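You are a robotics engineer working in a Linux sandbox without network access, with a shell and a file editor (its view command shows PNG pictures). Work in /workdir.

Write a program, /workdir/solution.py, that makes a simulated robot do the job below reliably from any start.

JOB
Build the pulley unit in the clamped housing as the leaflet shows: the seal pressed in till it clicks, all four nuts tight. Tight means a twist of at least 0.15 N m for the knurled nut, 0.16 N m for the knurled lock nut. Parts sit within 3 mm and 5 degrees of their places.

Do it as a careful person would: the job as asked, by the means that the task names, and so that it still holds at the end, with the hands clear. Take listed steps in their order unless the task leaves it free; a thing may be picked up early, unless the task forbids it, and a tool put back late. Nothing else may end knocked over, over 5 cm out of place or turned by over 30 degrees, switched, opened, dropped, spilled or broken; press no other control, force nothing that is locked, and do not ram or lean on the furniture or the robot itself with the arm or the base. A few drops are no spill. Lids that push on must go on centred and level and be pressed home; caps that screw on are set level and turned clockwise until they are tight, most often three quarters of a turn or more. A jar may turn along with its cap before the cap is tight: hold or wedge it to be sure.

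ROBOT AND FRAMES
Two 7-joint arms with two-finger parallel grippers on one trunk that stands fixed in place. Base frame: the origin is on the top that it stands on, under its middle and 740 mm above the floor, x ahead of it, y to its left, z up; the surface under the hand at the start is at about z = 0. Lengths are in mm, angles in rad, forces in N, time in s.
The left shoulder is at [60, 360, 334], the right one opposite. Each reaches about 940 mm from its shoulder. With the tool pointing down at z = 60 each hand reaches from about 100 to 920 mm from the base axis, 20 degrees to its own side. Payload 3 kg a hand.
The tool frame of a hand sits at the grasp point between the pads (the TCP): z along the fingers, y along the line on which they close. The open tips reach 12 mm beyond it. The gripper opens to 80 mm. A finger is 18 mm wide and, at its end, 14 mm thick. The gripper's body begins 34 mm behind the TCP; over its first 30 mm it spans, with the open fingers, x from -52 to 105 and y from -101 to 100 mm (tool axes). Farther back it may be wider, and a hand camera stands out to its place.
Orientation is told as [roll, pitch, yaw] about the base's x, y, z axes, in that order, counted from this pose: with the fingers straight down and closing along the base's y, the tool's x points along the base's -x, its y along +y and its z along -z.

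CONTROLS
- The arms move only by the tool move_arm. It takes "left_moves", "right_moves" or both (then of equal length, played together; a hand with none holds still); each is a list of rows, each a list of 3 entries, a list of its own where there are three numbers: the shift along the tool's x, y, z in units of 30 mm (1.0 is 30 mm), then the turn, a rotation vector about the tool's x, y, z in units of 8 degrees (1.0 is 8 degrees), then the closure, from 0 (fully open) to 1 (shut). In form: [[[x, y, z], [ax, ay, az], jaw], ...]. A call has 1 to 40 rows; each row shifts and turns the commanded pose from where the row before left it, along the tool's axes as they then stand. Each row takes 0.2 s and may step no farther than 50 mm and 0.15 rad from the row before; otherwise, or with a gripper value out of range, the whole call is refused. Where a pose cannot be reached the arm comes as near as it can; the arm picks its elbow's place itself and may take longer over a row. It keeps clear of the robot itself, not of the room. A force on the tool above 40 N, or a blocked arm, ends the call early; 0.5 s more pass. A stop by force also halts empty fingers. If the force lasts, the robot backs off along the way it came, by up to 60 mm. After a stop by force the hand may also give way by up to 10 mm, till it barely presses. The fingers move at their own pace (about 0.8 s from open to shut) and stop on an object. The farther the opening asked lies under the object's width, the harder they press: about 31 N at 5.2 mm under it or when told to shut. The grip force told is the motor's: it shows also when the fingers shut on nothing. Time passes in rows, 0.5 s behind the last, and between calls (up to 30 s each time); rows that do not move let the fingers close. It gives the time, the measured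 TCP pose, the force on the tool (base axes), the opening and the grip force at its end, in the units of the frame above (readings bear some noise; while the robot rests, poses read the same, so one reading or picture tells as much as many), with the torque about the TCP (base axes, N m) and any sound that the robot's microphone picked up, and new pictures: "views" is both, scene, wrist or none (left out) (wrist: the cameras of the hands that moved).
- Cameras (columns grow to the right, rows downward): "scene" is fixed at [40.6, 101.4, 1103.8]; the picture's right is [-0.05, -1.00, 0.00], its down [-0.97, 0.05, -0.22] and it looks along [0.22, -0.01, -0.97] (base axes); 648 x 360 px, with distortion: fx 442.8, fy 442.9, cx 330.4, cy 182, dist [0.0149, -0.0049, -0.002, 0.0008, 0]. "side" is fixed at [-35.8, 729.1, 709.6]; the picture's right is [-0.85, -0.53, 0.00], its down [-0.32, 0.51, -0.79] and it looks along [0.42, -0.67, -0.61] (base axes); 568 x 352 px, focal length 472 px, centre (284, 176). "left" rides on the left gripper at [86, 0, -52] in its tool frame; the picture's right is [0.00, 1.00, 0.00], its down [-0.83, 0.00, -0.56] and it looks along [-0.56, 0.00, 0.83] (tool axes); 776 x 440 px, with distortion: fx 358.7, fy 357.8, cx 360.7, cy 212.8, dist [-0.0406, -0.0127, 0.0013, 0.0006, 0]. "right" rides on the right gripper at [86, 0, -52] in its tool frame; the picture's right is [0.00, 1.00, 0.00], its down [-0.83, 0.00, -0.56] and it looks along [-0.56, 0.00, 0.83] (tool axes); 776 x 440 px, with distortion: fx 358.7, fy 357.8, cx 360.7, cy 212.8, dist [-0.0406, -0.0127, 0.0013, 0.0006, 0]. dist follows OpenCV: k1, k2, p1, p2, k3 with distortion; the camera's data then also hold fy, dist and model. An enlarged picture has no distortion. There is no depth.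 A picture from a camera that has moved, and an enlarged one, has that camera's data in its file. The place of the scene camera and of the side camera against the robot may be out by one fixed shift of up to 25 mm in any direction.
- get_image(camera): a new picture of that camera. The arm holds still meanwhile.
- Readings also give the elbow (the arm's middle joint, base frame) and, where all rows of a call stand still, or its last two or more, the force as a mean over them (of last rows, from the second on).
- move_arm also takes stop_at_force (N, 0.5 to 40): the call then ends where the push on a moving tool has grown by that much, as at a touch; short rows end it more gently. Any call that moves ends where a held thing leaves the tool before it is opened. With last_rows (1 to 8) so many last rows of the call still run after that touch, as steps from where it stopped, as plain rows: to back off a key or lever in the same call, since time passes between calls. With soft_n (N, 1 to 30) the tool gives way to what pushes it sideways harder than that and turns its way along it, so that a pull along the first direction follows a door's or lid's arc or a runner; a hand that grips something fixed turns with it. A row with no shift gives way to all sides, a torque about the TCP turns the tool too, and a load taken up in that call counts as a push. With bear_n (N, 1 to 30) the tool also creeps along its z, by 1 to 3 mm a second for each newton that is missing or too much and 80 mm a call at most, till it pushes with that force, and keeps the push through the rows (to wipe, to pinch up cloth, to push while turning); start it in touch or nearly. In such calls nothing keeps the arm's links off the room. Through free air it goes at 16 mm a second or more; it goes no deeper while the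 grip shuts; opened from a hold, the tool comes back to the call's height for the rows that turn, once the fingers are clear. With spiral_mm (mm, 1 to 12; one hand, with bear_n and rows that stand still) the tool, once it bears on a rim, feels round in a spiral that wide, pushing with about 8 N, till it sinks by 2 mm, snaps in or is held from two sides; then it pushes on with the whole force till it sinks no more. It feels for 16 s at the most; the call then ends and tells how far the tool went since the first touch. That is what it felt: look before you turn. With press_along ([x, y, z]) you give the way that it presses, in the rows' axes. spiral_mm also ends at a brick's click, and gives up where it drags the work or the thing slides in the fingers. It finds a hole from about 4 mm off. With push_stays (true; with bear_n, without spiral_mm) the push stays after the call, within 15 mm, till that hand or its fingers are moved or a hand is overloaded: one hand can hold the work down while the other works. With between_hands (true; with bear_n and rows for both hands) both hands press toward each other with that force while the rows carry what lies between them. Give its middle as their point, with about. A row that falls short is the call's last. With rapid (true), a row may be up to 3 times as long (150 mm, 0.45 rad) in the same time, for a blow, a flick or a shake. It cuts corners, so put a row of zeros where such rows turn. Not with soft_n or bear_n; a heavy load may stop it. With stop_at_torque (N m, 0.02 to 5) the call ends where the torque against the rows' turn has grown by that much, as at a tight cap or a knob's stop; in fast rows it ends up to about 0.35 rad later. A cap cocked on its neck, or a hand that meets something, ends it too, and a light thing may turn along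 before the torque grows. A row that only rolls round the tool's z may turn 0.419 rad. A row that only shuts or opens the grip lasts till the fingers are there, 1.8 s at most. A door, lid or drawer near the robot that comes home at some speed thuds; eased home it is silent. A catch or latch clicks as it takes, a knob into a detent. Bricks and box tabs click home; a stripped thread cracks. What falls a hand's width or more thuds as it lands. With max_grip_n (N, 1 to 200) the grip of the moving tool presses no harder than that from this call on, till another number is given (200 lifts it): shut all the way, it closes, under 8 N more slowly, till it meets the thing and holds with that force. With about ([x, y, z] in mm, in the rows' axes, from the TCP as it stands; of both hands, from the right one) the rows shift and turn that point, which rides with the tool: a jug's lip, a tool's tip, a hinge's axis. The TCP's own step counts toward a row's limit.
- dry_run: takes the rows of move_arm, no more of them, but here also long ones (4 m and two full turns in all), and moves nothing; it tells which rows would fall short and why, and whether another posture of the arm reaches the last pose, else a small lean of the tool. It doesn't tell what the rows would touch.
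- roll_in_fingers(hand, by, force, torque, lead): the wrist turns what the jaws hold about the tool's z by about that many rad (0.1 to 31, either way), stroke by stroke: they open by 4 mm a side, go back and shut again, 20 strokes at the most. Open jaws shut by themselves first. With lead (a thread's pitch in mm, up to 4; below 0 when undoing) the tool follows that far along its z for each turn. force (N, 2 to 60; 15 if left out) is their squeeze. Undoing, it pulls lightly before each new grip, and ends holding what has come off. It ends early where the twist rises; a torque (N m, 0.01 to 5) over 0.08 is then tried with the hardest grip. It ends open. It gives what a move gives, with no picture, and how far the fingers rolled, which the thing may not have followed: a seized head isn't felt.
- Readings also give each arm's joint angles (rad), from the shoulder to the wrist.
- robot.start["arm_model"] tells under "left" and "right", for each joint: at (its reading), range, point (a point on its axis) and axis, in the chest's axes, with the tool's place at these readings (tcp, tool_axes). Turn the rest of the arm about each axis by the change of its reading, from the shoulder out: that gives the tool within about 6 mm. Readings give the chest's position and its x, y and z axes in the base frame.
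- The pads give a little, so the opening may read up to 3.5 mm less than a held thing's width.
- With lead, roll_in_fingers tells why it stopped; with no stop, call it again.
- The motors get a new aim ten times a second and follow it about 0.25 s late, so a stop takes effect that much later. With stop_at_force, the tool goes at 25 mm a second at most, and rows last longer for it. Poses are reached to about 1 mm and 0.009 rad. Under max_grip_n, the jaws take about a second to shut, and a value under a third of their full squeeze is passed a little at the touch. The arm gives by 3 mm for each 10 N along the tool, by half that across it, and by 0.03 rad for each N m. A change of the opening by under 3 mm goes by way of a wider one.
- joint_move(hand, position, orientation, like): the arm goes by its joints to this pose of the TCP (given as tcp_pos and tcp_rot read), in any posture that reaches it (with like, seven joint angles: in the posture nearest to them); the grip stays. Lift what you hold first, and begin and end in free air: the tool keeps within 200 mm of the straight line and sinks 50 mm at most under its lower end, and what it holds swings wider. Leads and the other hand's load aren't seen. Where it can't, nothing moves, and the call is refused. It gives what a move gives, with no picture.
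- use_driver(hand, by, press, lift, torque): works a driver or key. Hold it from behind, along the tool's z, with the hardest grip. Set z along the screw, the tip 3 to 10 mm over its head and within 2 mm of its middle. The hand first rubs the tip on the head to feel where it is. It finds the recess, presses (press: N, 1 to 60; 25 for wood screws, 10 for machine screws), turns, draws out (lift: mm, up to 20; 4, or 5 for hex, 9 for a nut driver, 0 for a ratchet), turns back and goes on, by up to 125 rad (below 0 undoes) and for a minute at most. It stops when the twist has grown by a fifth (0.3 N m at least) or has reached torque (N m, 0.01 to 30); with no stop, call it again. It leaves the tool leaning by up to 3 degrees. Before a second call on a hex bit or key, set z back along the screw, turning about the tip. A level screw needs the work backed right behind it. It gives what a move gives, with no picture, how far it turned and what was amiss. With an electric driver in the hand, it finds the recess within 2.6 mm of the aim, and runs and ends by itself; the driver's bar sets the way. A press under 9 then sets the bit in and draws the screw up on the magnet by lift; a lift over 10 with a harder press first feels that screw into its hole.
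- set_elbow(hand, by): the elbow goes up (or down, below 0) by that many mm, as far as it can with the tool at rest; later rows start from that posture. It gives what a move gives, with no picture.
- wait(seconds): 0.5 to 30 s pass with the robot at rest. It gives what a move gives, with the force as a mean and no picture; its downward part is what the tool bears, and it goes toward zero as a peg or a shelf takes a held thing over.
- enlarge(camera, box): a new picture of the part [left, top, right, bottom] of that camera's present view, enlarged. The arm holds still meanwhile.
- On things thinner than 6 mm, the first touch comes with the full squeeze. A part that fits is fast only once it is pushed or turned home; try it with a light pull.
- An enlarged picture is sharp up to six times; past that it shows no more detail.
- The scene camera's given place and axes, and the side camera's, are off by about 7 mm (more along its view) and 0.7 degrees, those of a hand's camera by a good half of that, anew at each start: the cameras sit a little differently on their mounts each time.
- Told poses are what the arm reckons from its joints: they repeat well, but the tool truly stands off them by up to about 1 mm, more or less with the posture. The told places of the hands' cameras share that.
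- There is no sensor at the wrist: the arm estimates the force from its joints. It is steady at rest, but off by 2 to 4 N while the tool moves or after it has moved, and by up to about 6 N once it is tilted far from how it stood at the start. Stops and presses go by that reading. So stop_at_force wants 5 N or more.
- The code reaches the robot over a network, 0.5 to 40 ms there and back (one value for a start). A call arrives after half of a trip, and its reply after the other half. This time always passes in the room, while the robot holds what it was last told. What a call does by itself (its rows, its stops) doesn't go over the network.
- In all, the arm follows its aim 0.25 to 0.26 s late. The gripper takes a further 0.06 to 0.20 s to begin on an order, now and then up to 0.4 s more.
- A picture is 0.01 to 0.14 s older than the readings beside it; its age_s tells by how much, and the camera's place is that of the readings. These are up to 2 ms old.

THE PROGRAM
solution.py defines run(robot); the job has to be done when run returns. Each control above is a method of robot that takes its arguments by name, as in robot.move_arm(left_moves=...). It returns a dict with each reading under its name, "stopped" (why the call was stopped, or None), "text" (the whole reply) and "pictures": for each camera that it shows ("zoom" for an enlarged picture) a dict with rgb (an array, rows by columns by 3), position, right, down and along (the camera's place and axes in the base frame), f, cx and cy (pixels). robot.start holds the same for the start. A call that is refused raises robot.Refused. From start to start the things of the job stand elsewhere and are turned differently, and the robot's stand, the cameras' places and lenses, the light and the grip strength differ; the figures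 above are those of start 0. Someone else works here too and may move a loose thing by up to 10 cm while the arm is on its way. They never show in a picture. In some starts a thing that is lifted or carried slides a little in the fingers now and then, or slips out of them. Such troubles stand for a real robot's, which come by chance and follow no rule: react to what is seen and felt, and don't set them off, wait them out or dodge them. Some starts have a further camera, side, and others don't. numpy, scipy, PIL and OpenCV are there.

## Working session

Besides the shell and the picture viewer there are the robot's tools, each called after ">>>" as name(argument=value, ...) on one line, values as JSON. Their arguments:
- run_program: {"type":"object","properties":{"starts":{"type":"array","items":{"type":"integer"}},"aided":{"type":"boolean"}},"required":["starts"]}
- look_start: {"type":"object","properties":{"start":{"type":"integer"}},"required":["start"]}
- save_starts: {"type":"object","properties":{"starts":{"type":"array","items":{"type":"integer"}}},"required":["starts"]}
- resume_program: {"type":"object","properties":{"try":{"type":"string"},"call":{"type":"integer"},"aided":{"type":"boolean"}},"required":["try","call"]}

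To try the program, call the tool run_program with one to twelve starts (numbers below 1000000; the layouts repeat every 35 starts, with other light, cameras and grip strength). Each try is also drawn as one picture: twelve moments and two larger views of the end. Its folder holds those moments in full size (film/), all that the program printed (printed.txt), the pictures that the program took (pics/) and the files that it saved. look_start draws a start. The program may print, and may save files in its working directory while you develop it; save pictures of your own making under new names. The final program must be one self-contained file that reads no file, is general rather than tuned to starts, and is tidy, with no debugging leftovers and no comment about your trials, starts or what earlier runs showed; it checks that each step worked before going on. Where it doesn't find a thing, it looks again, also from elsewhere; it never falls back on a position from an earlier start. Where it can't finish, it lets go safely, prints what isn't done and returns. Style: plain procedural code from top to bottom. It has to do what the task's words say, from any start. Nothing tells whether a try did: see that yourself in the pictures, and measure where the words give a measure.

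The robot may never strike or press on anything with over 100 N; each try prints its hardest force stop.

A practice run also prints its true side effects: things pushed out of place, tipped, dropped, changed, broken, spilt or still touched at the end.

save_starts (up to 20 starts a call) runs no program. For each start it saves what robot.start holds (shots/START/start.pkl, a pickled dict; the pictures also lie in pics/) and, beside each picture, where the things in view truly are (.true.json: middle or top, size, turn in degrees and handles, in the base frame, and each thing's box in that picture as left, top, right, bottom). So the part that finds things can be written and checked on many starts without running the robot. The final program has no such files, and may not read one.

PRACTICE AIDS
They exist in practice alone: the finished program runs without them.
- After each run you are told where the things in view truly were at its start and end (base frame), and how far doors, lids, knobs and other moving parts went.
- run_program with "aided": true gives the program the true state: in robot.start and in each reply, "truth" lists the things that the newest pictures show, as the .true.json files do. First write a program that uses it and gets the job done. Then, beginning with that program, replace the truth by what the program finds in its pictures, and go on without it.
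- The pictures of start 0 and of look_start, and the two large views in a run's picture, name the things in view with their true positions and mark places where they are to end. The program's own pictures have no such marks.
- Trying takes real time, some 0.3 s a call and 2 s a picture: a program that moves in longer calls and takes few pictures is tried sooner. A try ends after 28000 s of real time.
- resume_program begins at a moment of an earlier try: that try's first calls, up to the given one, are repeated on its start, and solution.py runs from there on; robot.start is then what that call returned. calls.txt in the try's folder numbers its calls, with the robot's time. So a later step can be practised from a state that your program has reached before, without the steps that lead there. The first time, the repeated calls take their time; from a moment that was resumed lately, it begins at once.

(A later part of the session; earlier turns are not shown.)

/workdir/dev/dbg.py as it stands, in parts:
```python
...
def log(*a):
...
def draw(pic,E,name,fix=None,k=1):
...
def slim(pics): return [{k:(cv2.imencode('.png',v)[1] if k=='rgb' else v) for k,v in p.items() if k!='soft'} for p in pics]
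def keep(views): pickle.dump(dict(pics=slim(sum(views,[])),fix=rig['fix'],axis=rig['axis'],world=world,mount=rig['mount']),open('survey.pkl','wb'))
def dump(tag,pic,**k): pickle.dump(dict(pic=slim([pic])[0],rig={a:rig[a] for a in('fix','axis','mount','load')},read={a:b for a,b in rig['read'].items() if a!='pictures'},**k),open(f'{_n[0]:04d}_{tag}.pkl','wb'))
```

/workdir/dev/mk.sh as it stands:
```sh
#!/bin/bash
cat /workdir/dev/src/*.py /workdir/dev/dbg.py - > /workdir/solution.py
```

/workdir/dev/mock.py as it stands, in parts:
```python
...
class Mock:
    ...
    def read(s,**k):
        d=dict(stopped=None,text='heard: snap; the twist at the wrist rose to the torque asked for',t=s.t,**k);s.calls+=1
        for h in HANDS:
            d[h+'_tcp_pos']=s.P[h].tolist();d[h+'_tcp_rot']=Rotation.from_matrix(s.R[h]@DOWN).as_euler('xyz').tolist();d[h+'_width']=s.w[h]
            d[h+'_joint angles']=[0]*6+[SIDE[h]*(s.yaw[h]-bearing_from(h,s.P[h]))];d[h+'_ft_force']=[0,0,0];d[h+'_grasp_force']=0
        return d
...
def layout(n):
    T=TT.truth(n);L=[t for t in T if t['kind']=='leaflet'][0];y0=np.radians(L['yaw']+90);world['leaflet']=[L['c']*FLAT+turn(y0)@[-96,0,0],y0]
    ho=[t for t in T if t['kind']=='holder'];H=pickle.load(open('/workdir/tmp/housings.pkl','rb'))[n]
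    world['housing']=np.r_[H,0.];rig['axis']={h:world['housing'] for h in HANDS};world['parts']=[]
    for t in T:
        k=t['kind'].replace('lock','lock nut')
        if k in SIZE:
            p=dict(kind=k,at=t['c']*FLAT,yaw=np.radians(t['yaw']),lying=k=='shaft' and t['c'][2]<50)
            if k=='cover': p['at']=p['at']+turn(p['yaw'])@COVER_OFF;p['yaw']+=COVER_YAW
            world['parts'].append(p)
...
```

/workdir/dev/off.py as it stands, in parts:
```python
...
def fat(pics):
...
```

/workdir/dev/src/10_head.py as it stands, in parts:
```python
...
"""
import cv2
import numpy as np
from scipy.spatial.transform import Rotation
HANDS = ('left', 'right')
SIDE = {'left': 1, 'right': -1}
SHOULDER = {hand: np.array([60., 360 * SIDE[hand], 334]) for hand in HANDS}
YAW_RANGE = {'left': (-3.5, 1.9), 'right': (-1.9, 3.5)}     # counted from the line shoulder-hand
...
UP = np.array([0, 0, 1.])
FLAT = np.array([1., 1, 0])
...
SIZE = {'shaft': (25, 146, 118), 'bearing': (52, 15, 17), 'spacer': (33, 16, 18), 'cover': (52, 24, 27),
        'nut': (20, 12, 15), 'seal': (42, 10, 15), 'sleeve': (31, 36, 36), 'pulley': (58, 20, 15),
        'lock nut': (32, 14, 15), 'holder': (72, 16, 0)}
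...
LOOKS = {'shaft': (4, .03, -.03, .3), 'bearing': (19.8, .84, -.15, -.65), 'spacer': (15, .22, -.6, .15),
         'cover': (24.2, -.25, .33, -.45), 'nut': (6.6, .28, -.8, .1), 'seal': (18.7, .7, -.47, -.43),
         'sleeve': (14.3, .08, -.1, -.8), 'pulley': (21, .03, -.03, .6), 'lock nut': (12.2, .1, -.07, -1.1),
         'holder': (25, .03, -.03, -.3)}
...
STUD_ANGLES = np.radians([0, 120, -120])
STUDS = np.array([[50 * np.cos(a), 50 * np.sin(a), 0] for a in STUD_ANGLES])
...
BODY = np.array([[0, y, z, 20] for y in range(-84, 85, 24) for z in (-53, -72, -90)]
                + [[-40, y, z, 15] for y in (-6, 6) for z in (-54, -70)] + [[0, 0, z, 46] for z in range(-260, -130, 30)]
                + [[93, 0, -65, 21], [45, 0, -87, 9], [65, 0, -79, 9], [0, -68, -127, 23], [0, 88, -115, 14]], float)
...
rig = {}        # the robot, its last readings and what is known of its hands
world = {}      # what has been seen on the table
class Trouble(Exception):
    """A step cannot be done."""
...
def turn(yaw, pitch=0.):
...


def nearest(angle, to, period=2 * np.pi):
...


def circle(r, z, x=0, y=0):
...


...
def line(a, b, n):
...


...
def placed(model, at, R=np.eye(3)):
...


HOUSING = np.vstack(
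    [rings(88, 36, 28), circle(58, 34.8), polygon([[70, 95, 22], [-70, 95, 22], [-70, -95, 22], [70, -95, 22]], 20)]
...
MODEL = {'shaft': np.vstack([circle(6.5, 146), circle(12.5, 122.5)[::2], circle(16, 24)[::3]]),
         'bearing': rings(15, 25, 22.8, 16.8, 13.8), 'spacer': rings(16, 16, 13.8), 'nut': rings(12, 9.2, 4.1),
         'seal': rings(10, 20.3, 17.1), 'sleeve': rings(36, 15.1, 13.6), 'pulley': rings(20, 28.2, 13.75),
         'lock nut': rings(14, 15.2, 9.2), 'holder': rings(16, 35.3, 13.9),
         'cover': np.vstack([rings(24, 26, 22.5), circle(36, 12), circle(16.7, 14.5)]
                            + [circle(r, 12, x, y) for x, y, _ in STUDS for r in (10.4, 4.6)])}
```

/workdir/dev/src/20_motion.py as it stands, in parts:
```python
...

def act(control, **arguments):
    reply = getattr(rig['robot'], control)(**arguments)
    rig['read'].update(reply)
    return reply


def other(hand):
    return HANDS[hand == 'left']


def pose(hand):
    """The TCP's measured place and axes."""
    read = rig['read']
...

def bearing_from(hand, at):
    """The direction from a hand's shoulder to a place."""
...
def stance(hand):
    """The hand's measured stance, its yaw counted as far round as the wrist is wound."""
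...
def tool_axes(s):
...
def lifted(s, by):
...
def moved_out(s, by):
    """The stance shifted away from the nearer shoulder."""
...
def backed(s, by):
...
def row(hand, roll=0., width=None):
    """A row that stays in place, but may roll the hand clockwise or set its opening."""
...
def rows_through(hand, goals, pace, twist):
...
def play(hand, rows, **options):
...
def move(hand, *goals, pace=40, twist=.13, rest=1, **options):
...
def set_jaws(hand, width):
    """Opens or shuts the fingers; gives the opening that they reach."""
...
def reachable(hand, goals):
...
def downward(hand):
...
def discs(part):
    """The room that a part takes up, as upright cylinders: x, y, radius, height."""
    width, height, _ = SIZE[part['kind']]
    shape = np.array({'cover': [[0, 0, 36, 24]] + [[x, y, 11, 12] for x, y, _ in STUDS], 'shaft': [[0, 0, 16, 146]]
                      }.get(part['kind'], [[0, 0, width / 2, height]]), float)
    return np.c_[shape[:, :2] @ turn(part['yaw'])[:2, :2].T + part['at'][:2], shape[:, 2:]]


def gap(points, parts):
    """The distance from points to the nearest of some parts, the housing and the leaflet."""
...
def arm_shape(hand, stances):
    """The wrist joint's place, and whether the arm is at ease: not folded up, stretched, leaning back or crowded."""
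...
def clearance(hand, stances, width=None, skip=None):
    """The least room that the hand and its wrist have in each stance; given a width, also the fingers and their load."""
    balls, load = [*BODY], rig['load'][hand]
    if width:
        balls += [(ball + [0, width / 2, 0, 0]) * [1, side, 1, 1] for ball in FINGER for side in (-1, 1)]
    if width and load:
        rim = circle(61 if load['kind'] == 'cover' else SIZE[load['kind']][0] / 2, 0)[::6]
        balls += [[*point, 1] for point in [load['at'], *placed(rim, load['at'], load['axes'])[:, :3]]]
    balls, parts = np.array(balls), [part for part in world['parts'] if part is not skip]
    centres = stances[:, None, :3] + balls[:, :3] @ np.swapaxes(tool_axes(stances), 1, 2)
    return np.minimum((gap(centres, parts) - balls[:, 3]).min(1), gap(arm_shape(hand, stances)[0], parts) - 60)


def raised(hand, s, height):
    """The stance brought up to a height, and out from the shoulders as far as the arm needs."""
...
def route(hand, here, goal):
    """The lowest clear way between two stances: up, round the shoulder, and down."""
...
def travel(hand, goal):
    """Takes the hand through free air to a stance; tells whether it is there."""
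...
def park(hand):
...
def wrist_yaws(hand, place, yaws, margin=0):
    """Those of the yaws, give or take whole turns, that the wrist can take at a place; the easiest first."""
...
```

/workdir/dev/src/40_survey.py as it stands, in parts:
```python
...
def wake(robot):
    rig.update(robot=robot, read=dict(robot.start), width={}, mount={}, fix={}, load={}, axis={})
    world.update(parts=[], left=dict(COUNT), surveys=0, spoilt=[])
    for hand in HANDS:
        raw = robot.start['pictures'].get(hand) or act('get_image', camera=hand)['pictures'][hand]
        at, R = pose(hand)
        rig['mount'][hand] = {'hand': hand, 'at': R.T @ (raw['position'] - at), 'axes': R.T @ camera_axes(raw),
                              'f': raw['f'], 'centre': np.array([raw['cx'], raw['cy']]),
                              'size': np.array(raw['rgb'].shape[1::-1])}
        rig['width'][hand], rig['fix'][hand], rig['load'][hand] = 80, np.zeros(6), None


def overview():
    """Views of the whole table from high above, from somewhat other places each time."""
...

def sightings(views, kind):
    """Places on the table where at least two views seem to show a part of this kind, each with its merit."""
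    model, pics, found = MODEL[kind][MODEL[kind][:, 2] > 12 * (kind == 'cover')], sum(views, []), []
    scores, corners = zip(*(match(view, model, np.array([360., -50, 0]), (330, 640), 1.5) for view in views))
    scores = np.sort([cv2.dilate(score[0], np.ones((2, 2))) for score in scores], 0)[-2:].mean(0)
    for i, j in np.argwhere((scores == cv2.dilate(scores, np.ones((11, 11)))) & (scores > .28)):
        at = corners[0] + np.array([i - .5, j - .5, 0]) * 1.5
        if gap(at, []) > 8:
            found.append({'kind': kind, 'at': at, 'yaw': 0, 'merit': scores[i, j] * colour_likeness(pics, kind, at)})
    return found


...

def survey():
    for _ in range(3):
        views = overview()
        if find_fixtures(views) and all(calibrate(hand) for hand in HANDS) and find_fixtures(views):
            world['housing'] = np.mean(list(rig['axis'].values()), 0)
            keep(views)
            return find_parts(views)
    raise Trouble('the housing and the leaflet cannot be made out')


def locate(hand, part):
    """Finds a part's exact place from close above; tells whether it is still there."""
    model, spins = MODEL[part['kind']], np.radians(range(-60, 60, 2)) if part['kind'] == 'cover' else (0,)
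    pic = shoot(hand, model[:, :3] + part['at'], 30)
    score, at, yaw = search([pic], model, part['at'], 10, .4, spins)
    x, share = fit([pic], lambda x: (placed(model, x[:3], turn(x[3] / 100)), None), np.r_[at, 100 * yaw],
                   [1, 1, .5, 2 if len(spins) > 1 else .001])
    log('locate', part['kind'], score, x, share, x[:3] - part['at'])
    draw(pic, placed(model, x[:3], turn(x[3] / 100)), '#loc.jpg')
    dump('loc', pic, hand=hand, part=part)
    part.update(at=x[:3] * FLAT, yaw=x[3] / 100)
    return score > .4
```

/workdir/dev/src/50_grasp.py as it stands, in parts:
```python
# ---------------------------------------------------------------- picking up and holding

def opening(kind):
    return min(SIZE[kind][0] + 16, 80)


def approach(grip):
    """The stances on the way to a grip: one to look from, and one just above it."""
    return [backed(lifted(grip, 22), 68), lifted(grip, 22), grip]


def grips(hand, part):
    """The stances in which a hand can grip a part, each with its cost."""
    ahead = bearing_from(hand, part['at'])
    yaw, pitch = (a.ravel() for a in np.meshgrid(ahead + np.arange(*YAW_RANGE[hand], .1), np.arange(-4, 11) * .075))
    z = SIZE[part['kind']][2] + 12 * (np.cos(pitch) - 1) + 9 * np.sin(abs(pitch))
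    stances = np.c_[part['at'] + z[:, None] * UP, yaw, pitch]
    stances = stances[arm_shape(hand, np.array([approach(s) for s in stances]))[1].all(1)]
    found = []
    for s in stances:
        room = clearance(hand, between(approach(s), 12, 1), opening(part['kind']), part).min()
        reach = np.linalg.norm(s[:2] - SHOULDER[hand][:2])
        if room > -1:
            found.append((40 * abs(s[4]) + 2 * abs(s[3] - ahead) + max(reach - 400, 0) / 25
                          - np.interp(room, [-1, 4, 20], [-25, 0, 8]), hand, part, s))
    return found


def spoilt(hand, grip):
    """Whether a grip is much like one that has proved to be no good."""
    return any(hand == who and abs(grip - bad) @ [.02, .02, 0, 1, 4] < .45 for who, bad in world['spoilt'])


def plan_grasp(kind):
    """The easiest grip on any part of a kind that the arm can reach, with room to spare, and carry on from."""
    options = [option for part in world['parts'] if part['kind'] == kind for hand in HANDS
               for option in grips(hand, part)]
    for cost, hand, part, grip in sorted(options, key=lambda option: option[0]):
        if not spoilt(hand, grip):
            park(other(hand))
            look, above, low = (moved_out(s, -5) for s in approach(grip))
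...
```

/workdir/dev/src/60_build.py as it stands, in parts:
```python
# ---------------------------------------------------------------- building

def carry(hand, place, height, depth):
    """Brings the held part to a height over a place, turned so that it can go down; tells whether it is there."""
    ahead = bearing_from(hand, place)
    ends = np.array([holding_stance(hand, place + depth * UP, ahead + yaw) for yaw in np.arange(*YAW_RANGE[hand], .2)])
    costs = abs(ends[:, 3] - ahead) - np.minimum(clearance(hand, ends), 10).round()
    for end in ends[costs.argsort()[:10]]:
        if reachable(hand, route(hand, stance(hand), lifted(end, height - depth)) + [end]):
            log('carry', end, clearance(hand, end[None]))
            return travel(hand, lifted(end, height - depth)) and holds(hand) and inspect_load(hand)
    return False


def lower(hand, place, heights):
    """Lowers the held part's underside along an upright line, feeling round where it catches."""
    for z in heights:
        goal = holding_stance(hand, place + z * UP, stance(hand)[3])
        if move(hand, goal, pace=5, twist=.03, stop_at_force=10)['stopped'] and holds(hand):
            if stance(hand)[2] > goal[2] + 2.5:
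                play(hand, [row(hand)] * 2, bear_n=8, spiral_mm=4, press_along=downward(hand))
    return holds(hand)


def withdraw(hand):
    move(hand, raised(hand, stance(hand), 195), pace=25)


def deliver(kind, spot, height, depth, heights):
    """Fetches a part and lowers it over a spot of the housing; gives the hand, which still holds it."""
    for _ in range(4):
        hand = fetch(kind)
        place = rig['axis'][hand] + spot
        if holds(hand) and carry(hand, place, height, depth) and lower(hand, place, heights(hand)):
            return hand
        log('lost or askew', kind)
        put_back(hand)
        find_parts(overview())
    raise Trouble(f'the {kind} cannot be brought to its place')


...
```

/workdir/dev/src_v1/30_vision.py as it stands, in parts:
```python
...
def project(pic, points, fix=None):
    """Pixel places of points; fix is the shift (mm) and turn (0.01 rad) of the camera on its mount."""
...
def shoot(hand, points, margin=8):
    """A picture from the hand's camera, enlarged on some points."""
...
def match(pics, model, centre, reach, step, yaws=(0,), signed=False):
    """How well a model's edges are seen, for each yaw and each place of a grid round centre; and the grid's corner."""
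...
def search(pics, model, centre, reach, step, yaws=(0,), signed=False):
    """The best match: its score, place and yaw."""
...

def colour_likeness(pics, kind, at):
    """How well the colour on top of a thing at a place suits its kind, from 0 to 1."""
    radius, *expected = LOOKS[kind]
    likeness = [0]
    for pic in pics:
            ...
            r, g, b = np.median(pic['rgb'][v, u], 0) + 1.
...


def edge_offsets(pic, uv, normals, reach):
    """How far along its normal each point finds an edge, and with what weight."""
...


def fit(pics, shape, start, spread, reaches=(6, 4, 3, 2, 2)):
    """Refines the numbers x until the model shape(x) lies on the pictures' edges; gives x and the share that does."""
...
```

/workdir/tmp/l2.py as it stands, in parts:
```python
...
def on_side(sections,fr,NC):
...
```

```bash
cd /workdir; cp -r dev/src dev/src_v2; python - <<'EOF'
import re
def sub(f,a,b,n=1):
    p=f'/workdir/dev/src/{f}';s=open(p).read();assert s.count(a)>=1,(f,a);open(p,'w').write(s.replace(a,b) if n==0 else s.replace(a,b,n))
def between(f,a,b,new):
    p=f'/workdir/dev/src/{f}';s=open(p).read();i=s.index(a);j=s.index(b,i) if b else len(s);open(p,'w').write(s[:i]+new+s[j:])

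sub('10_head.py','import cv2\n','import re\n\nimport cv2\n')
sub('10_head.py','''HOUSING = np.vstack(''','''def on_side(kind, lanes):
    """A round part that lies along x, seen from above: lines along it at some shares of its radius, and its steps."""
    width, height, _ = SIZE[kind]
    sections = SHAFT_SECTIONS if kind == 'shaft' else [(-height / 2, height / 2, width / 2)]
    return np.vstack([line([a, r * lane, width / 2], [b, r * lane, width / 2], int((b - a) / 10) + 2)
                      for a, b, r in sections for lane in lanes]
                     + [line([x, -.7 * r, width / 2], [x, .7 * r, width / 2], 5) for *ends, r in sections for x in ends])


SHAFT_SECTIONS = [(-62, -49, 16), (-49, 50, 12.5), (50, 73, 7)]
HOUSING = np.vstack(''')

between('20_motion.py','def act(','def other(','''def act(control, **arguments):
    """Calls a control, keeps its readings and listens for the seal's latch."""
    reply = getattr(rig['robot'], control)(**arguments)
    rig['read'].update(reply)
    for sound in re.findall('snap|pop', ' '.join(re.findall('heard:.*', reply['text']))):
        world['latched'] = sound == 'snap'
    if 'out of reach' in reply['text']:
        reply['stopped'] = reply['stopped'] or 'out of reach'
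    return reply


''')
sub('20_motion.py','''    return np.c_[shape[:, :2] @ turn(part['yaw'])[:2, :2].T + part['at'][:2], shape[:, 2:]]''',
'''    return np.c_[shape[:, :2] @ turn(part['yaw'])[:2, :2].T, shape[:, 2:]] + np.insert(part['at'], 2, 0)''')
sub('20_motion.py','''    return np.minimum((gap(centres, parts) - balls[:, 3]).min(1), gap(arm_shape(hand, stances)[0], parts) - 60)''',
'''    return np.min([(gap(centres, parts) - balls[:, 3]).min(1), gap(arm_shape(hand, stances)[0], parts) - 60,
                   (centres[:, :len(BODY), 2] - BODY[:, 3]).min(1)], 0)''')

between('30_vision.py','def colour_likeness(','def edge_offsets(','''def colour_likeness(pics, kind, points):
    """How well the colour at some points suits a kind of part, from 0 to 1."""
    likeness = [0]
    for pic in pics:
        u, v = project(pic, points).round().astype(int).T
        if min(u.min(), v.min()) >= 0 and u.max() < pic['rgb'].shape[1] and v.max() < pic['rgb'].shape[0]:
            r, g, b = np.median(pic['rgb'][v, u], 0) + 1.
            off = (np.log([r / g, b / g, g / 100]) - LOOKS[kind][1:]) / [.25, .3, 1]
            likeness.append(np.exp(-.5 * off @ off))
    return max(likeness)


''')

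sub('40_survey.py',"surveys=0, spoilt=[])","surveys=0, spoilt=[], latched=False)")
between('40_survey.py','def sightings(','def survey(','''def sightings(views, kind, level=0, lying=False):
    """Places on the table or the housing's plate where two views seem to show a part, each with its merit."""
    if lying:
        model, yaws, step = on_side(kind, (-.9, -.45, .45, .9)), np.radians(range(0, 360, 4)), 2
        face = model * [.6, .6, 1, 1, 1, 1]
    else:
        model, yaws, step = MODEL[kind][MODEL[kind][:, 2] > 12 * (kind == 'cover')], (0,), 1.5
        face = circle(LOOKS[kind][0], SIZE[kind][1])
    best, second, found = -1, -1, []
    for view in views:
        scores, corner = match(view, model, np.array([360., -50, level]), (330, 640), step, yaws)
        scores = np.array([cv2.dilate(score, np.ones((2, 2))) for score in scores])
        best, second = np.maximum(best, scores), np.maximum(second, np.minimum(best, scores))
    scores, turned = (best + second).max(0) / 2, (best + second).argmax(0)
    for i, j in np.argwhere((scores == cv2.dilate(scores, np.ones((11, 11)))) & (scores > .3)):
        at, yaw = corner + np.array([i - .5, j - .5, 0]) * step, yaws[turned[i, j]]
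        if gap(at + 9 * UP, []) > 8 and (gap(at, []) < 1 if level else gap(at, []) > SIZE[kind][0] / 2 - 6):
            merit = scores[i, j] * colour_likeness(sum(views, []), kind, placed(face, at, turn(yaw))[:, :3])
            found.append({'kind': kind, 'at': at, 'yaw': yaw, 'lying': lying, 'merit': merit})
    return [part for part in found if part['merit'] > .3]


def sift(found):
    """As many sightings of each kind as there are parts left; of two that overlap, the better and larger one wins."""
    parts = []
    for part in sorted(found, key=lambda part: -part['merit'] - SIZE[part['kind']][0] / 300):
        kind, (x, y, _) = part['kind'], part['at']
        if ([known['kind'] for known in parts].count(kind) < world['left'][kind]
                and all(np.hypot(u - x, v - y) - r > SIZE[kind][0] / 2 - 6
                        for known in parts for u, v, r, _ in discs(known))):
            parts.append(part)
    return parts


def missing(kind):
    """Whether fewer parts of a kind are plainly seen than are left to fit."""
    plain = [part for part in world['parts'] if part['kind'] == kind and part['merit'] > (.65, .44)[kind == 'shaft']]
    return len(plain) < world['left'][kind]


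def find_parts(views):
    """Notes the parts on the table; those that are missing there are sought on the plate and on their sides."""
    found = [part for kind in SIZE if world['left'][kind] for part in sightings(views, kind)]
    world['parts'] = sift(found)
    for kind in filter(missing, SIZE):
        found += sightings(views, kind, 25) + sightings(views, kind, 35)
        if kind not in ('cover', 'holder'):
            found += sightings(views, kind, lying=True)
    world['parts'] = sift(found)
    for part in world['parts']:
        if part['kind'] == 'cover':
            part['yaw'] = search(sum(views, []), MODEL['cover'], part['at'], 3, 1, np.radians(range(-60, 60, 3)))[2]
        log('part', part['kind'], part['at'], part['yaw'], part['merit'], 'LYING' * part['lying'])
    keep(views)


''')
sub('40_survey.py',"            keep(views)\n            return find","            return find")
between('40_survey.py','def locate(',None,'''def locate(hand, part):
    """Finds a part's exact place from close above; tells whether it is still there."""
    if part['lying']:
        model, spins = on_side(part['kind'], (-1, 1)), part['yaw'] + np.radians(range(-12, 13))
    else:
        model, spins = MODEL[part['kind']], np.radians(range(-60, 60, 2)) if part['kind'] == 'cover' else (0,)
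    pic = shoot(hand, placed(model, part['at'], turn(part['yaw']))[:, :3], 30)
    score, at, yaw = search([pic], model, part['at'], 12, .4, spins)
    x, share = fit([pic], lambda x: (placed(model, x[:3], turn(x[3] / 100)), None), np.r_[at, 100 * yaw],
                   [1, 1, .5, 2 if len(spins) > 1 else .001])
    log('locate', part['kind'], score, x, share, x[:3] - part['at'])
    draw(pic, placed(model, x[:3], turn(x[3] / 100)), '#loc.jpg')
    dump('loc', pic, hand=hand, part=part)
    part.update(at=np.r_[x[:2], part['at'][2]], yaw=x[3] / 100)
    return score > .33

''')
open('/workdir/dev/src/50_grasp.py','w').write('''
# ---------------------------------------------------------------- picking up and holding

def opening(part):
    return SIZE[part['kind']][0] + (24 if part['lying'] else 13)


def approach(grip):
    """The stances on the way to a grip: one to look from, one just above the part, and the grip itself."""
    return [backed(lifted(grip, 22), 68), lifted(grip, 22), grip]


def grip_stances(hand, part):
    """The stances that put a hand's pads on a part, and how far beside its middle each of them does."""
    kind, at, pitches = part['kind'], part['at'], np.arange(-4, 13) * .075
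    if part['lying']:
        yaws = wrist_yaws(hand, at, [part['yaw'], part['yaw'] + np.pi])
        at, height = at + turn(part['yaw']) @ [46 * (kind == 'shaft'), 0, 0], max(SIZE[kind][0] / 2, 15)
        pitches, shifts = pitches[pitches < (.7 if kind == 'shaft' else -.1)], [0]
    else:
        yaws, height, shifts = bearing_from(hand, at) + np.arange(*YAW_RANGE[hand], .1), SIZE[kind][2], [0, -5, 5]
    yaw, pitch, shift = (a.ravel() for a in np.meshgrid(yaws, pitches, shifts))
    z = height + 12 * (np.cos(pitch) - 1) + 9 * np.sin(abs(pitch))
    return np.c_[at + np.c_[shift * np.cos(yaw), shift * np.sin(yaw), z], yaw, pitch], shift


def grips(hand, part):
    """The grips on a part for which a hand has room, each with its cost."""
    stances, shifts = grip_stances(hand, part)
    ahead, found = bearing_from(hand, part['at']), []
    reach = np.linalg.norm((part['at'] - SHOULDER[hand]) * FLAT)
    for s, shift in zip(stances, shifts):
        steps = between(approach(s), 23, 1)
        if arm_shape(hand, steps)[1].all():
            room = clearance(hand, steps, opening(part), part).min()
            cost = 40 * abs(s[4]) + 2 * abs(s[3] - ahead) + 2.5 * abs(shift) + max(reach - 400, 0) / 25
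            if room > -4:
                found.append((cost + np.interp(room, [-4, 0, 4, 20], [100, 25, 0, -8]), hand, part, s))
    return found


def resembles(hand, grip, others):
    return any(hand == who and abs(grip - like) @ [.02, .02, 0, 1, 4] < .4 for who, like in others)


def plan_grasp(parts):
    """The easiest grip on one of some parts that the arm can reach, if need be only just, and carry on from."""
    options = sorted((option for part in parts for hand in HANDS for option in grips(hand, part)),
                     key=lambda option: option[0])
    for spare in (4, 0):
        refused = list(world['spoilt'])
        for cost, hand, part, grip in options:
            if not resembles(hand, grip, refused):
                park(other(hand))
                look, above, low = (moved_out(s, -spare) for s in approach(grip))
                over = np.r_[world['housing'] + 200 * UP, bearing_from(hand, world['housing']), grip[4]]
                if reachable(hand, [*route(hand, stance(hand), look), above, low, above, *route(hand, above, over)]):
                    log('grasp', part['kind'], hand, grip, cost, clearance(hand, grip[None], opening(part), part), spare, len(refused))
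                    return hand, part, grip
                refused.append((hand, grip))
    return None


def holds(hand):
    """Whether the fingers are still shut on the part."""
    load = rig['load'][hand]
    return bool(load) and abs(rig['read'][hand + '_width'] - SIZE[load['kind']][0] + 1.5) < 3.5


def let_go(hand):
    load, rig['load'][hand] = rig['load'][hand], None
    if load:
        set_jaws(hand, max(SIZE[load['kind']][0], rig['read'][hand + '_width']) + 8)


def grasp(hand, part, grip):
    """Comes down on a part and shuts the fingers; tells whether they hold it, and backs off if they don't."""
    look, above, _ = approach(grip)
    rig['width'][hand] = opening(part)
    if any(move(hand, goal, pace=5, stop_at_force=10)['stopped'] for goal in (above, grip)):
        world['spoilt'].append((hand, grip))
    else:
        set_jaws(hand, 0)
        at, R = pose(hand)
        rig['load'][hand] = {'kind': part['kind'], 'at': R.T @ (part['at'] - at), 'axes': R.T @ turn(part['yaw']),
                             'home': grip}
        if holds(hand):
            world['parts'] = [known for known in world['parts'] if known is not part]
            return True
        let_go(hand)
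    move(hand, *[above] * int(stance(hand)[2] < above[2]), look, pace=20)
    return False


def pick(hand, part, grip):
    """Takes a close look at a standing part, grips it and lifts it off the table; tells whether it is held."""
    rig['width'][hand], expected = 80, part['at']
    if not travel(hand, approach(grip)[0]) or not locate(hand, part):
        return False
    grip[:3] += part['at'] - expected
    if grasp(hand, part, grip):
        move(hand, approach(grip)[1], pace=10)
        return True
    return False


def put_back(hand):
    """Sets the held part down on the table, if it is still in the fingers."""
    if holds(hand):
        home = rig['load'][hand]['home']
        travel(hand, lifted(home, 30))
        move(hand, home, pace=3, stop_at_force=8)
        let_go(hand)
        move(hand, *approach(home)[1::-1], pace=20)
    let_go(hand)


def set_aside(hand, height, pitch):
    """Sets the held part down on the emptiest spot in front of the hand's shoulder."""
    spots = np.array([[x, y * SIDE[hand], 0.] for x in range(360, 461, 20) for y in range(140, 381, 20)])
    spot = spots[gap(spots, world['parts']).argmax()]
    rig['load'][hand]['home'] = np.r_[spot + height * UP, bearing_from(hand, spot), pitch]
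    put_back(hand)


def stand_up(hand, part):
    """Sets a part upright that lies on its side: a ring by tipping the hand, the shaft by letting it swing down."""
    ahead, rig['width'][hand] = bearing_from(hand, part['at']), 80
    travel(hand, raised(hand, np.r_[part['at'] + turn(ahead) @ [42, 0, 150], ahead, .6], 0))
    plan = locate(hand, part) and plan_grasp([part])
    if not (plan and travel(plan[0], approach(plan[2])[0]) and grasp(*plan)):
        return
    hand, _, grip = plan
    if part['kind'] == 'shaft':
        move(hand, lifted(grip, 135), pace=6, rest=4, max_grip_n=9)
        play(hand, [row(hand)] * 3, max_grip_n=200)
        rig['load'][hand]['at'] = pose(hand)[1].T @ (-119 * UP)
        set_aside(hand, 110, grip[4] - .14 * np.cos(grip[3] - part['yaw']))
    else:
        move(hand, lifted(grip, 40), pace=10)
        set_aside(hand, 16, grip[4] + 1.05)


def fetch(kind):
    """Picks up a part of a kind, looking over the table again where that fails; gives the hand that holds it."""
    for _ in range(6):
        plan = plan_grasp([part for part in world['parts'] if part['kind'] == kind])
        if plan and plan[1]['lying']:
            stand_up(*plan[:2])
        elif plan and pick(*plan):
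            return plan[0]
        find_parts(overview())
    raise Trouble(f'the {kind} cannot be found or picked up')


def inspect_load(hand):
    """Measures how the part sits between the fingers; tells whether it is seen there."""
    load, (at, R) = rig['load'][hand], pose(hand)
    model = MODEL[load['kind']]
    pic = shoot(hand, placed(model, at + R @ load['at'], R @ load['axes'])[:, :3], 45)
    dump('hand', pic, hand=hand)
    pivot = min(SIZE[load['kind']][1:]) * UP

    def seat(x):
        """The part's place and axes in the tool's frame after a shift, a lean and a spin."""
        axes = turn(0, x[3] / 100) @ load['axes'] @ turn(x[4] / 100)
        return load['at'] + (load['axes'] - axes) @ pivot + x[:3], axes

    guesses, tilt = [], np.arctan2(load['axes'][0, 2], -load['axes'][2, 2])
    for lean in np.arange(min(tilt, 0) - .2, max(tilt, 0) + .21, .02 if load['kind'] == 'shaft' else .05):
        origin, axes = seat([0, 0, 0, 100 * lean, 0])
        seen = {**pic, 'at': (R.T @ (pic['at'] - at) - origin) @ axes, 'axes': axes.T @ R.T @ pic['axes']}
        for z in np.arange(-12, 3.1, 1.5):
            score, shift, _ = search([seen], model, z * UP, 6, .3)
            guesses.append((score - .012 * np.linalg.norm(shift) - .3 * abs(lean), score, [*axes @ shift, 100 * lean, 0]))
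    _, score, guess = max(guesses)
    x, share = fit([pic], lambda x: (placed(placed(model, *seat(x)), at, R), None), guess,
                   [1, 1, 1, 3, 2 if load['kind'] == 'cover' else .001], (10, 8, 6, 4, 3, 2, 2))
    log('in hand', load['kind'], score, x, share, 'y', seat(x)[0][1])
    draw(pic, placed(placed(model, *seat(x)), at, R), '#hand.jpg')
    if score > .33:
        load['at'], load['axes'] = seat(x)
    return score > .33 or load['kind'] == 'shaft'


def holding_stance(hand, place, yaw):
    """The stance near a yaw in which the held part stands upright on a place, a cover's holes toward the studs."""
    load = rig['load'][hand]
    s = np.array([0, 0, 0, yaw, np.arctan2(load['axes'][0, 2], -load['axes'][2, 2])])
    if load['kind'] == 'cover':
        ear = tool_axes(s) @ load['axes'][:, 0]
        s[3] -= nearest(np.arctan2(ear[1], ear[0]), 0, 2 * np.pi / 3)
    s[:3] = place - tool_axes(s) @ load['at']
    return s

''')
open('/workdir/dev/src/60_build.py','w').write('''
# ---------------------------------------------------------------- building

def carry(hand, place, heights):
    """Brings the held part over a place, turned so that it can go down through some heights; tells whether it is there."""
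    ahead, yaws = bearing_from(hand, place), np.arange(*YAW_RANGE[hand], .2)
    ends = np.array([holding_stance(hand, place + heights[-1] * UP, ahead + yaw) for yaw in yaws])
    costs = abs(ends[:, 3] - ahead) - np.minimum(clearance(hand, ends), 10)
    for end in ends[costs.argsort()[:10]]:
        top = lifted(end, heights[0] - heights[-1])
        if reachable(hand, route(hand, stance(hand), top) + [end]):
            log('carry', end, clearance(hand, end[None]))
            return travel(hand, top) and holds(hand) and inspect_load(hand)
    return False


def lower(hand, place, heights):
    """Lowers the held part's underside through some heights, feeling round where it catches; backs out if it is stuck."""
    top = stance(hand)
    for z in heights:
        goal = holding_stance(hand, place + z * UP, top[3])
        caught = move(hand, goal, pace=5, twist=.03, stop_at_force=10)['stopped']
        if caught and holds(hand) and stance(hand)[2] > goal[2] + 2.5:
            play(hand, [row(hand)] * 2, bear_n=8, spiral_mm=4, press_along=downward(hand))
            if stance(hand)[2] > goal[2] + 2.5:
                move(hand, np.r_[stance(hand)[:2], goal[2:]], pace=3, stop_at_force=7)
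        if not holds(hand):
            let_go(hand)
        if not holds(hand) or stance(hand)[2] > goal[2] + 4:
            move(hand, np.r_[stance(hand)[:2], top[2], goal[3:]], pace=10)
            return False
    return True


def turn_home(hand):
    """Lowers the shaft on to its socket and turns it under a light push, so that its square foot drops in."""
    axis, yaw = rig['axis'][hand], stance(hand)[3]
    move(hand, holding_stance(hand, axis + 9 * UP, yaw), pace=1.5, stop_at_force=7)
    at, R = pose(hand)
    foot = axis + (at + R @ rig['load'][hand]['at']) * UP
    move(hand, *[holding_stance(hand, foot, yaw - SIDE[hand] * by) for by in np.arange(1, 18) / 10], twist=.051,
         bear_n=6, press_along=downward(hand))


def withdraw(hand):
    move(hand, lifted(stance(hand), max(195 - stance(hand)[2], 0)), pace=25)


def height_seen(hand, kind, spot, seat):
    """Looks down on a spot of the housing from two sides; gives the height of a part's underside there, or None."""
    place, model, pics = rig['axis'][hand] + spot, MODEL[kind][MODEL[kind][:, 2] > SIZE[kind][1] - 30], []
    heights = np.arange(seat - 8, seat + 20 if kind in ('shaft', 'nut', 'lock nut') else 135)
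    rig['width'][hand], yaws = 80, bearing_from(hand, place) + SIDE[hand] * np.array([.5, -1.6])
    for yaw in sorted(yaws, key=lambda yaw: abs(yaw - stance(hand)[3])):
        travel(hand, raised(hand, np.r_[place + turn(yaw) @ [30, 0, 200], yaw, 0], 0))
        pics.append(shoot(hand, np.vstack([model[:, :3] + place + z * UP for z in heights[[0, -1]]])))
        dump('seat', pics[-1], hand=hand, kind=kind, spot=spot, seat=seat)
    score, z = max((search(pics, model, place + z * UP, 1.5, .25)[0], z) for z in heights)
    log('height', kind, z - seat, score)
    return z if score > .3 else None


def take_off(kind, place):
    """Takes a part off the housing again and sets it aside on the table."""
    plan = plan_grasp([{'kind': kind, 'at': place, 'yaw': 0, 'lying': False}])
    if not (plan and travel(plan[0], approach(plan[2])[0]) and grasp(*plan)):
        raise Trouble(f'the {kind} cannot be gripped to take it off again')
    hand, _, grip = plan
    if move(hand, lifted(grip, 175 - place[2]), pace=5, stop_at_force=20)['stopped']:
        let_go(hand)
        withdraw(hand)
    else:
        set_aside(hand, grip[2] - place[2] - 2, grip[4])


def install(kind, heights, seat, spot=0):
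    """Lowers a part through some heights over a spot of the housing and sees that it rests on its seat; gives the hand."""
    for _ in range(5):
        hand = fetch(kind)
        place = rig['axis'][hand] + spot
        if holds(hand) and carry(hand, place, heights) and lower(hand, place, heights):
            if kind == 'shaft':
                turn_home(hand)
            let_go(hand)
            withdraw(hand)
        else:
            log('lost or askew', kind)
            put_back(hand)
            find_parts(overview())
            if not missing(kind):
                continue
            park(other(hand))
        height = height_seen(hand, kind, spot, seat)
        if height is not None and height < seat + (5 if kind in ('shaft', 'nut') else 9):
            world['left'][kind] -= 1
            world['parts'] = sift(world['parts'])
            return hand
        log('lost: not on its seat', kind)
        if height is not None:
            take_off(kind, place + height * UP)
        find_parts(overview())
    raise Trouble(f'the {kind} cannot be brought to its seat')


def strokes(hand, kind, place, middle, tops, squeeze, sweep):
    """Comes down over a nut and turns it, three strokes at each of the heights; gives the last stance."""
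    width = SIZE[kind][0]
    starts = [np.r_[place + z * UP, middle + sweep / 2, 0] for z in tops]
    rig['width'][hand] = width + 7
    park(other(hand))
    if not travel(hand, lifted(starts[0], 195 - tops[0])) or any(
            move(hand, goal, pace=5, stop_at_force=10)['stopped'] for goal in (lifted(starts[0], 20), starts[0])):
        withdraw(hand)
        raise Trouble(f'the fingers cannot get round the {kind}')
    for start in starts:
        rows = rows_through(hand, [start], 10, .13)
        for _ in range(3):
            rows += [row(hand, width=width - squeeze), row(hand)] + [row(hand, sweep / 4)] * 4 + [row(hand)]
            rows += [row(hand, width=width + 7)] + [row(hand, -sweep / 4)] * 4 + [row(hand)]
        play(hand, rows)
    return starts[-1]


def tighten(hand, kind, spot, middle, seat):
    """Spins a nut nearly down by strokes about a middle yaw, then turns it on till the wrist feels it tight."""
    small = kind == 'nut'
    tops = seat + (np.linspace(20, 16.5, 9) if small else np.linspace(21.5, 15.5, 8))
    last = strokes(hand, kind, rig['axis'][hand] + spot, middle, tops, 6 if small else 3, 1.45)
    set_jaws(hand, 0)
    torque = np.clip(rig['read'][hand + '_grasp_force'] * SIZE[kind][0] / 2300, .19, .25)
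    set_jaws(hand, SIZE[kind][0] + 7)
    for _ in range(20):
        move(hand, last, pace=5)
        reply = act('roll_in_fingers', hand=hand, by=1 if small else 2, force=60, torque=float(torque), lead=1)
        if 'torque asked for' in reply['text']:
            break
    withdraw(hand)
    height = height_seen(hand, kind, spot, seat)
    if 'torque asked for' not in reply['text'] or height is None or height > seat + 4:
        raise Trouble(f'the {kind} is not screwed down tight')


def fit_nut(angle, stud):
    """Sets a nut on its stud and tightens it with a hand that can face the shaft from there."""
    hand = install('nut', (175, 116, 101.5), 101.5, stud)
    place = world['housing'] + stud
    hand = next(hand for hand in (hand, *HANDS) if wrist_yaws(hand, place, [angle], .8))
    tighten(hand, 'nut', stud, wrist_yaws(hand, place, [angle], .8)[0], 95)


def press_seal(hand):
    """Presses the seal with a fingertip on either side of the shaft till it clicks."""
    axis, rig['width'][hand] = rig['axis'][hand], 35
    park(other(hand))
    for aside, force in ((0, 20), (-1, 28), (-.5, 35)):
        s = np.array([0, 0, 0, bearing_from(hand, axis) + SIDE[hand] * aside, .78])
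        s[:3] = axis - tool_axes(s) @ [-9, 0, 12]
        travel(hand, lifted(s, 190))
        move(hand, lifted(s, 150), pace=15)
        move(hand, lifted(s, 120), pace=5, stop_at_force=10)
        move(hand, lifted(s, 103), pace=1.5, stop_at_force=force)
        withdraw(hand)
        if world['latched']:
            return
    raise Trouble('the seal does not click home')


def close_up(hand):
    """Presses the seal home and fits what lies over it, taking that off again if the seal is heard to spring out."""
    for _ in range(3):
        press_seal(hand)
        for kind, release, seat in (('sleeve', 113, 82.5), ('pulley', 119.5, 118.5), ('lock nut', 148, 147.5)):
            if world['left'][kind] and world['latched']:
                hand = install(kind, (175, 163, release), seat)
        axis = rig['axis'][hand]
        if world['latched']:
            tighten(hand, 'lock nut', 0, bearing_from(hand, axis), 138.5)
            experiment(hand)
            if world['latched']:
                return
            strokes(hand, 'lock nut', axis, bearing_from(hand, axis), np.linspace(154, 162, 10), 6, -1.45)
            withdraw(hand)
        for kind, height in (('lock nut', 147.5), ('pulley', 118.5)):
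            if not world['left'][kind]:
                world['left'][kind] = 1
                take_off(kind, axis + height * UP)
                find_parts(overview())
    raise Trouble('the seal does not stay home')


def run(robot):
    wake(robot)
    try:
        survey()
        install('shaft', (130, 32), 12)
        for kind, release, seat in (('bearing', 110, 36.5), ('spacer', 109, 51.5), ('bearing', 110, 67.5),
                                    ('cover', 100, 83)):
            install(kind, (175, 163, release), seat)
        for angle, stud in zip(STUD_ANGLES, STUDS):
            fit_nut(angle, stud)
        close_up(install('seal', (175, 163, 111.5), 102))
        print('The pulley unit is built.')
    except (Trouble, robot.Refused) as trouble:
        unfitted = [kind for kind in SIZE if world['left'][kind] and kind != 'holder']
        print(f'Not done: {trouble}. Parts not fitted: {", ".join(unfitted) or "none"}.')
    if 'leaflet' in world:
        for hand in HANDS:
            put_back(hand)
            park(hand)
''')
sub('../dbg.py',"def keep(views): pickle.dump(dict(pics=slim(sum(views,[])),fix=rig['fix'],axis=rig['axis'],world=world,mount=rig['mount']),open('survey.pkl','wb'))",
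"def keep(views): pickle.dump(dict(pics=slim(sum(views,[])),fix=rig['fix'],axis=rig['axis'],world=world,mount=rig['mount']),open('survey.pkl' if world['surveys']==1 else f'survey{world[\"surveys\"]}.pkl','wb'))\ndef experiment(hand): pass")
EOF
cat > dev/mock_stubs.py <<'EOF'
import os
FULL=os.environ.get('FULL')
_locate,_inspect,_height,_fetch=locate,inspect_load,height_seen,fetch
def locate(hand,part):
    if FULL: _locate(hand,dict(part))
    return True
def inspect_load(hand):
    if FULL: _inspect(hand)
    return True
def height_seen(hand,kind,spot,seat):
    global search
    S=search
    if not FULL: search=lambda pics,m,c,*a,**k:(.5,c,0)
    _height(hand,kind,spot,seat);search=S
    return seat
def fetch(kind):
    rig['robot'].kind=kind;return _fetch(kind)
_aside=set_aside
def set_aside(hand,*a):
    load=rig['load'][hand];_aside(hand,*a);world['parts'].append(dict(kind=load['kind'],at=load['home'][:3]*FLAT,yaw=0,lying=False,merit=1))
def find_parts(v): pass
def sift(p): return p
EOF
sed -i "s/lying=k=='shaft' and t\['c'\]\[2\]<50)/lying=k=='shaft' and t['c'][2]<50,merit=1)\n            if p['lying']: p['yaw']+=np.pi\/2/; s/text='heard: snap; the twist/text='heard: snap\\\\nthe twist/; s/d\[h+'_grasp_force'\]=0/d[h+'_grasp_force']=30/" dev/mock.py
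(timeout 550 python dev/mock.py 12 13 22 & timeout 550 python dev/mock.py 33 11 0; wait) 2>&1 | cut -c1-300
```

```text
The pulley unit is built.
12 718s 332 (8.5, 'spacer', 'left', [411.0, 82.0, 25.0]) nut p-0.15 r46 nut p0.60 r25 sea p0.07 r21 pul p0.07 r48 cpu64
The pulley unit is built.
33 676s 278 (-0.3, 'nut', 'right', [404.0, -7.0, 37.0]) nut p0.07 r26 nut p0.00 r-0 sle p0.38 r48 loc p0.07 r48 cpu75
The pulley unit is built.
13 667s 276 (-1.0, 'bearing', 'left', [291.0, -5.0, 24.0]) nut p0.53 r30 nut p0.67 r20 nut p0.60 r16 loc p0.00 r3 cpu70
The pulley unit is built.
11 668s 276 (4.1, 'pulley', 'left', [165.0, 32.0, 37.0]) sha p0.75 r105 spa p0.22 r48 cov p0.60 r35 sle p0.67 r37 loc p0.22 r45 cpu76
The pulley unit is built.
22 670s 276 (-0.8, 'pulley', 'left', [285.0, 148.0, 22.0]) bea p0.22 r46 bea p0.67 r22 cov p0.15 r43 nut p0.22 r45 nut p0.75 r15 cpu65
The pulley unit is built.
0 649s 274 (1.2, 'bearing', 'left', [328.0, 198.0, 39.0]) bea p0.15 r37 cov p-0.15 r58 pul p-0.07 r25 cpu94
```

```bash
cd /workdir; cat > tmp/l3.py <<'EOF'
exec(open('/workdir/dev/off.py').read())
keep=lambda v:0
for f in sys.argv[1:]:
    d=pickle.load(open(f,'rb'));rig.update(fix=d['fix'],axis=d['axis'],mount=d['mount']);world.clear();world.update(d['world'])
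    pics=fat(d['pics']);views=[pics[i:i+4] for i in range(0,len(pics),4)]
    t0=time.time();find_parts(views);print(f,round(time.time()-t0),[k for k in SIZE if missing(k)])
EOF
python tmp/l3.py runs/025_start12/survey.pkl runs/025_start12/lying.pkl; dev/mk.sh </dev/null; python -m pyflakes solution.py 2>&1 | head
```

```text
part pulley [338.25, 360.25, 0.0] 0 0.99 
part holder [300.75, 196.75, 0.0] 0 0.94 
part bearing [467.25, 393.25, 0.0] 0 0.97 
part bearing [159.75, 13.75, 0.0] 0 0.94 
part seal [431.25, -46.25, 0.0] 0 0.97 
part cover [345.75, -178.25, 0.0] -0.89 0.91 
part sleeve [456.75, -221.75, 0.0] 0 0.97 
part nut [483.75, -20.75, 0.0] 0 0.96 
part nut [177.75, -182.75, 0.0] 0 0.95 
part nut [219.75, -392.75, 0.0] 0 0.93 
part lock nut [459.75, -340.25, 0.0] 0 0.88 
part spacer [411.75, 79.75, 0.0] 0 0.88 
part shaft [407.0, 291.0, 0.0] 0.91 0.54 LYING
runs/025_start12/survey.pkl 17 []
part pulley [338.25, 360.25, 0.0] 0 0.99 
part bearing [467.25, 393.25, 0.0] 0 0.98 
part seal [431.25, -44.75, 0.0] 0 0.97 
part holder [300.75, 196.75, 0.0] 0 0.86 
part cover [345.75, -178.25, 0.0] -0.89 0.92 
part bearing [161.25, 15.25, 0.0] 0 0.88 
part nut [177.75, -184.25, 0.0] 0 0.96 
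part nut [483.75, -22.25, 0.0] 0 0.96 
part nut [219.75, -391.25, 0.0] 0 0.96 
part spacer [410.25, 81.25, 0.0] 0 0.9 
part lock nut [458.25, -338.75, 0.0] 0 0.83 
part sleeve [427.0, -283.0, 0.0] 0.56 0.73 LYING
part shaft [231.0, 141.0, 0.0] 0.84 0.52 LYING
runs/025_start12/lying.pkl 24 []
python3.13: No module named pyflakes
```

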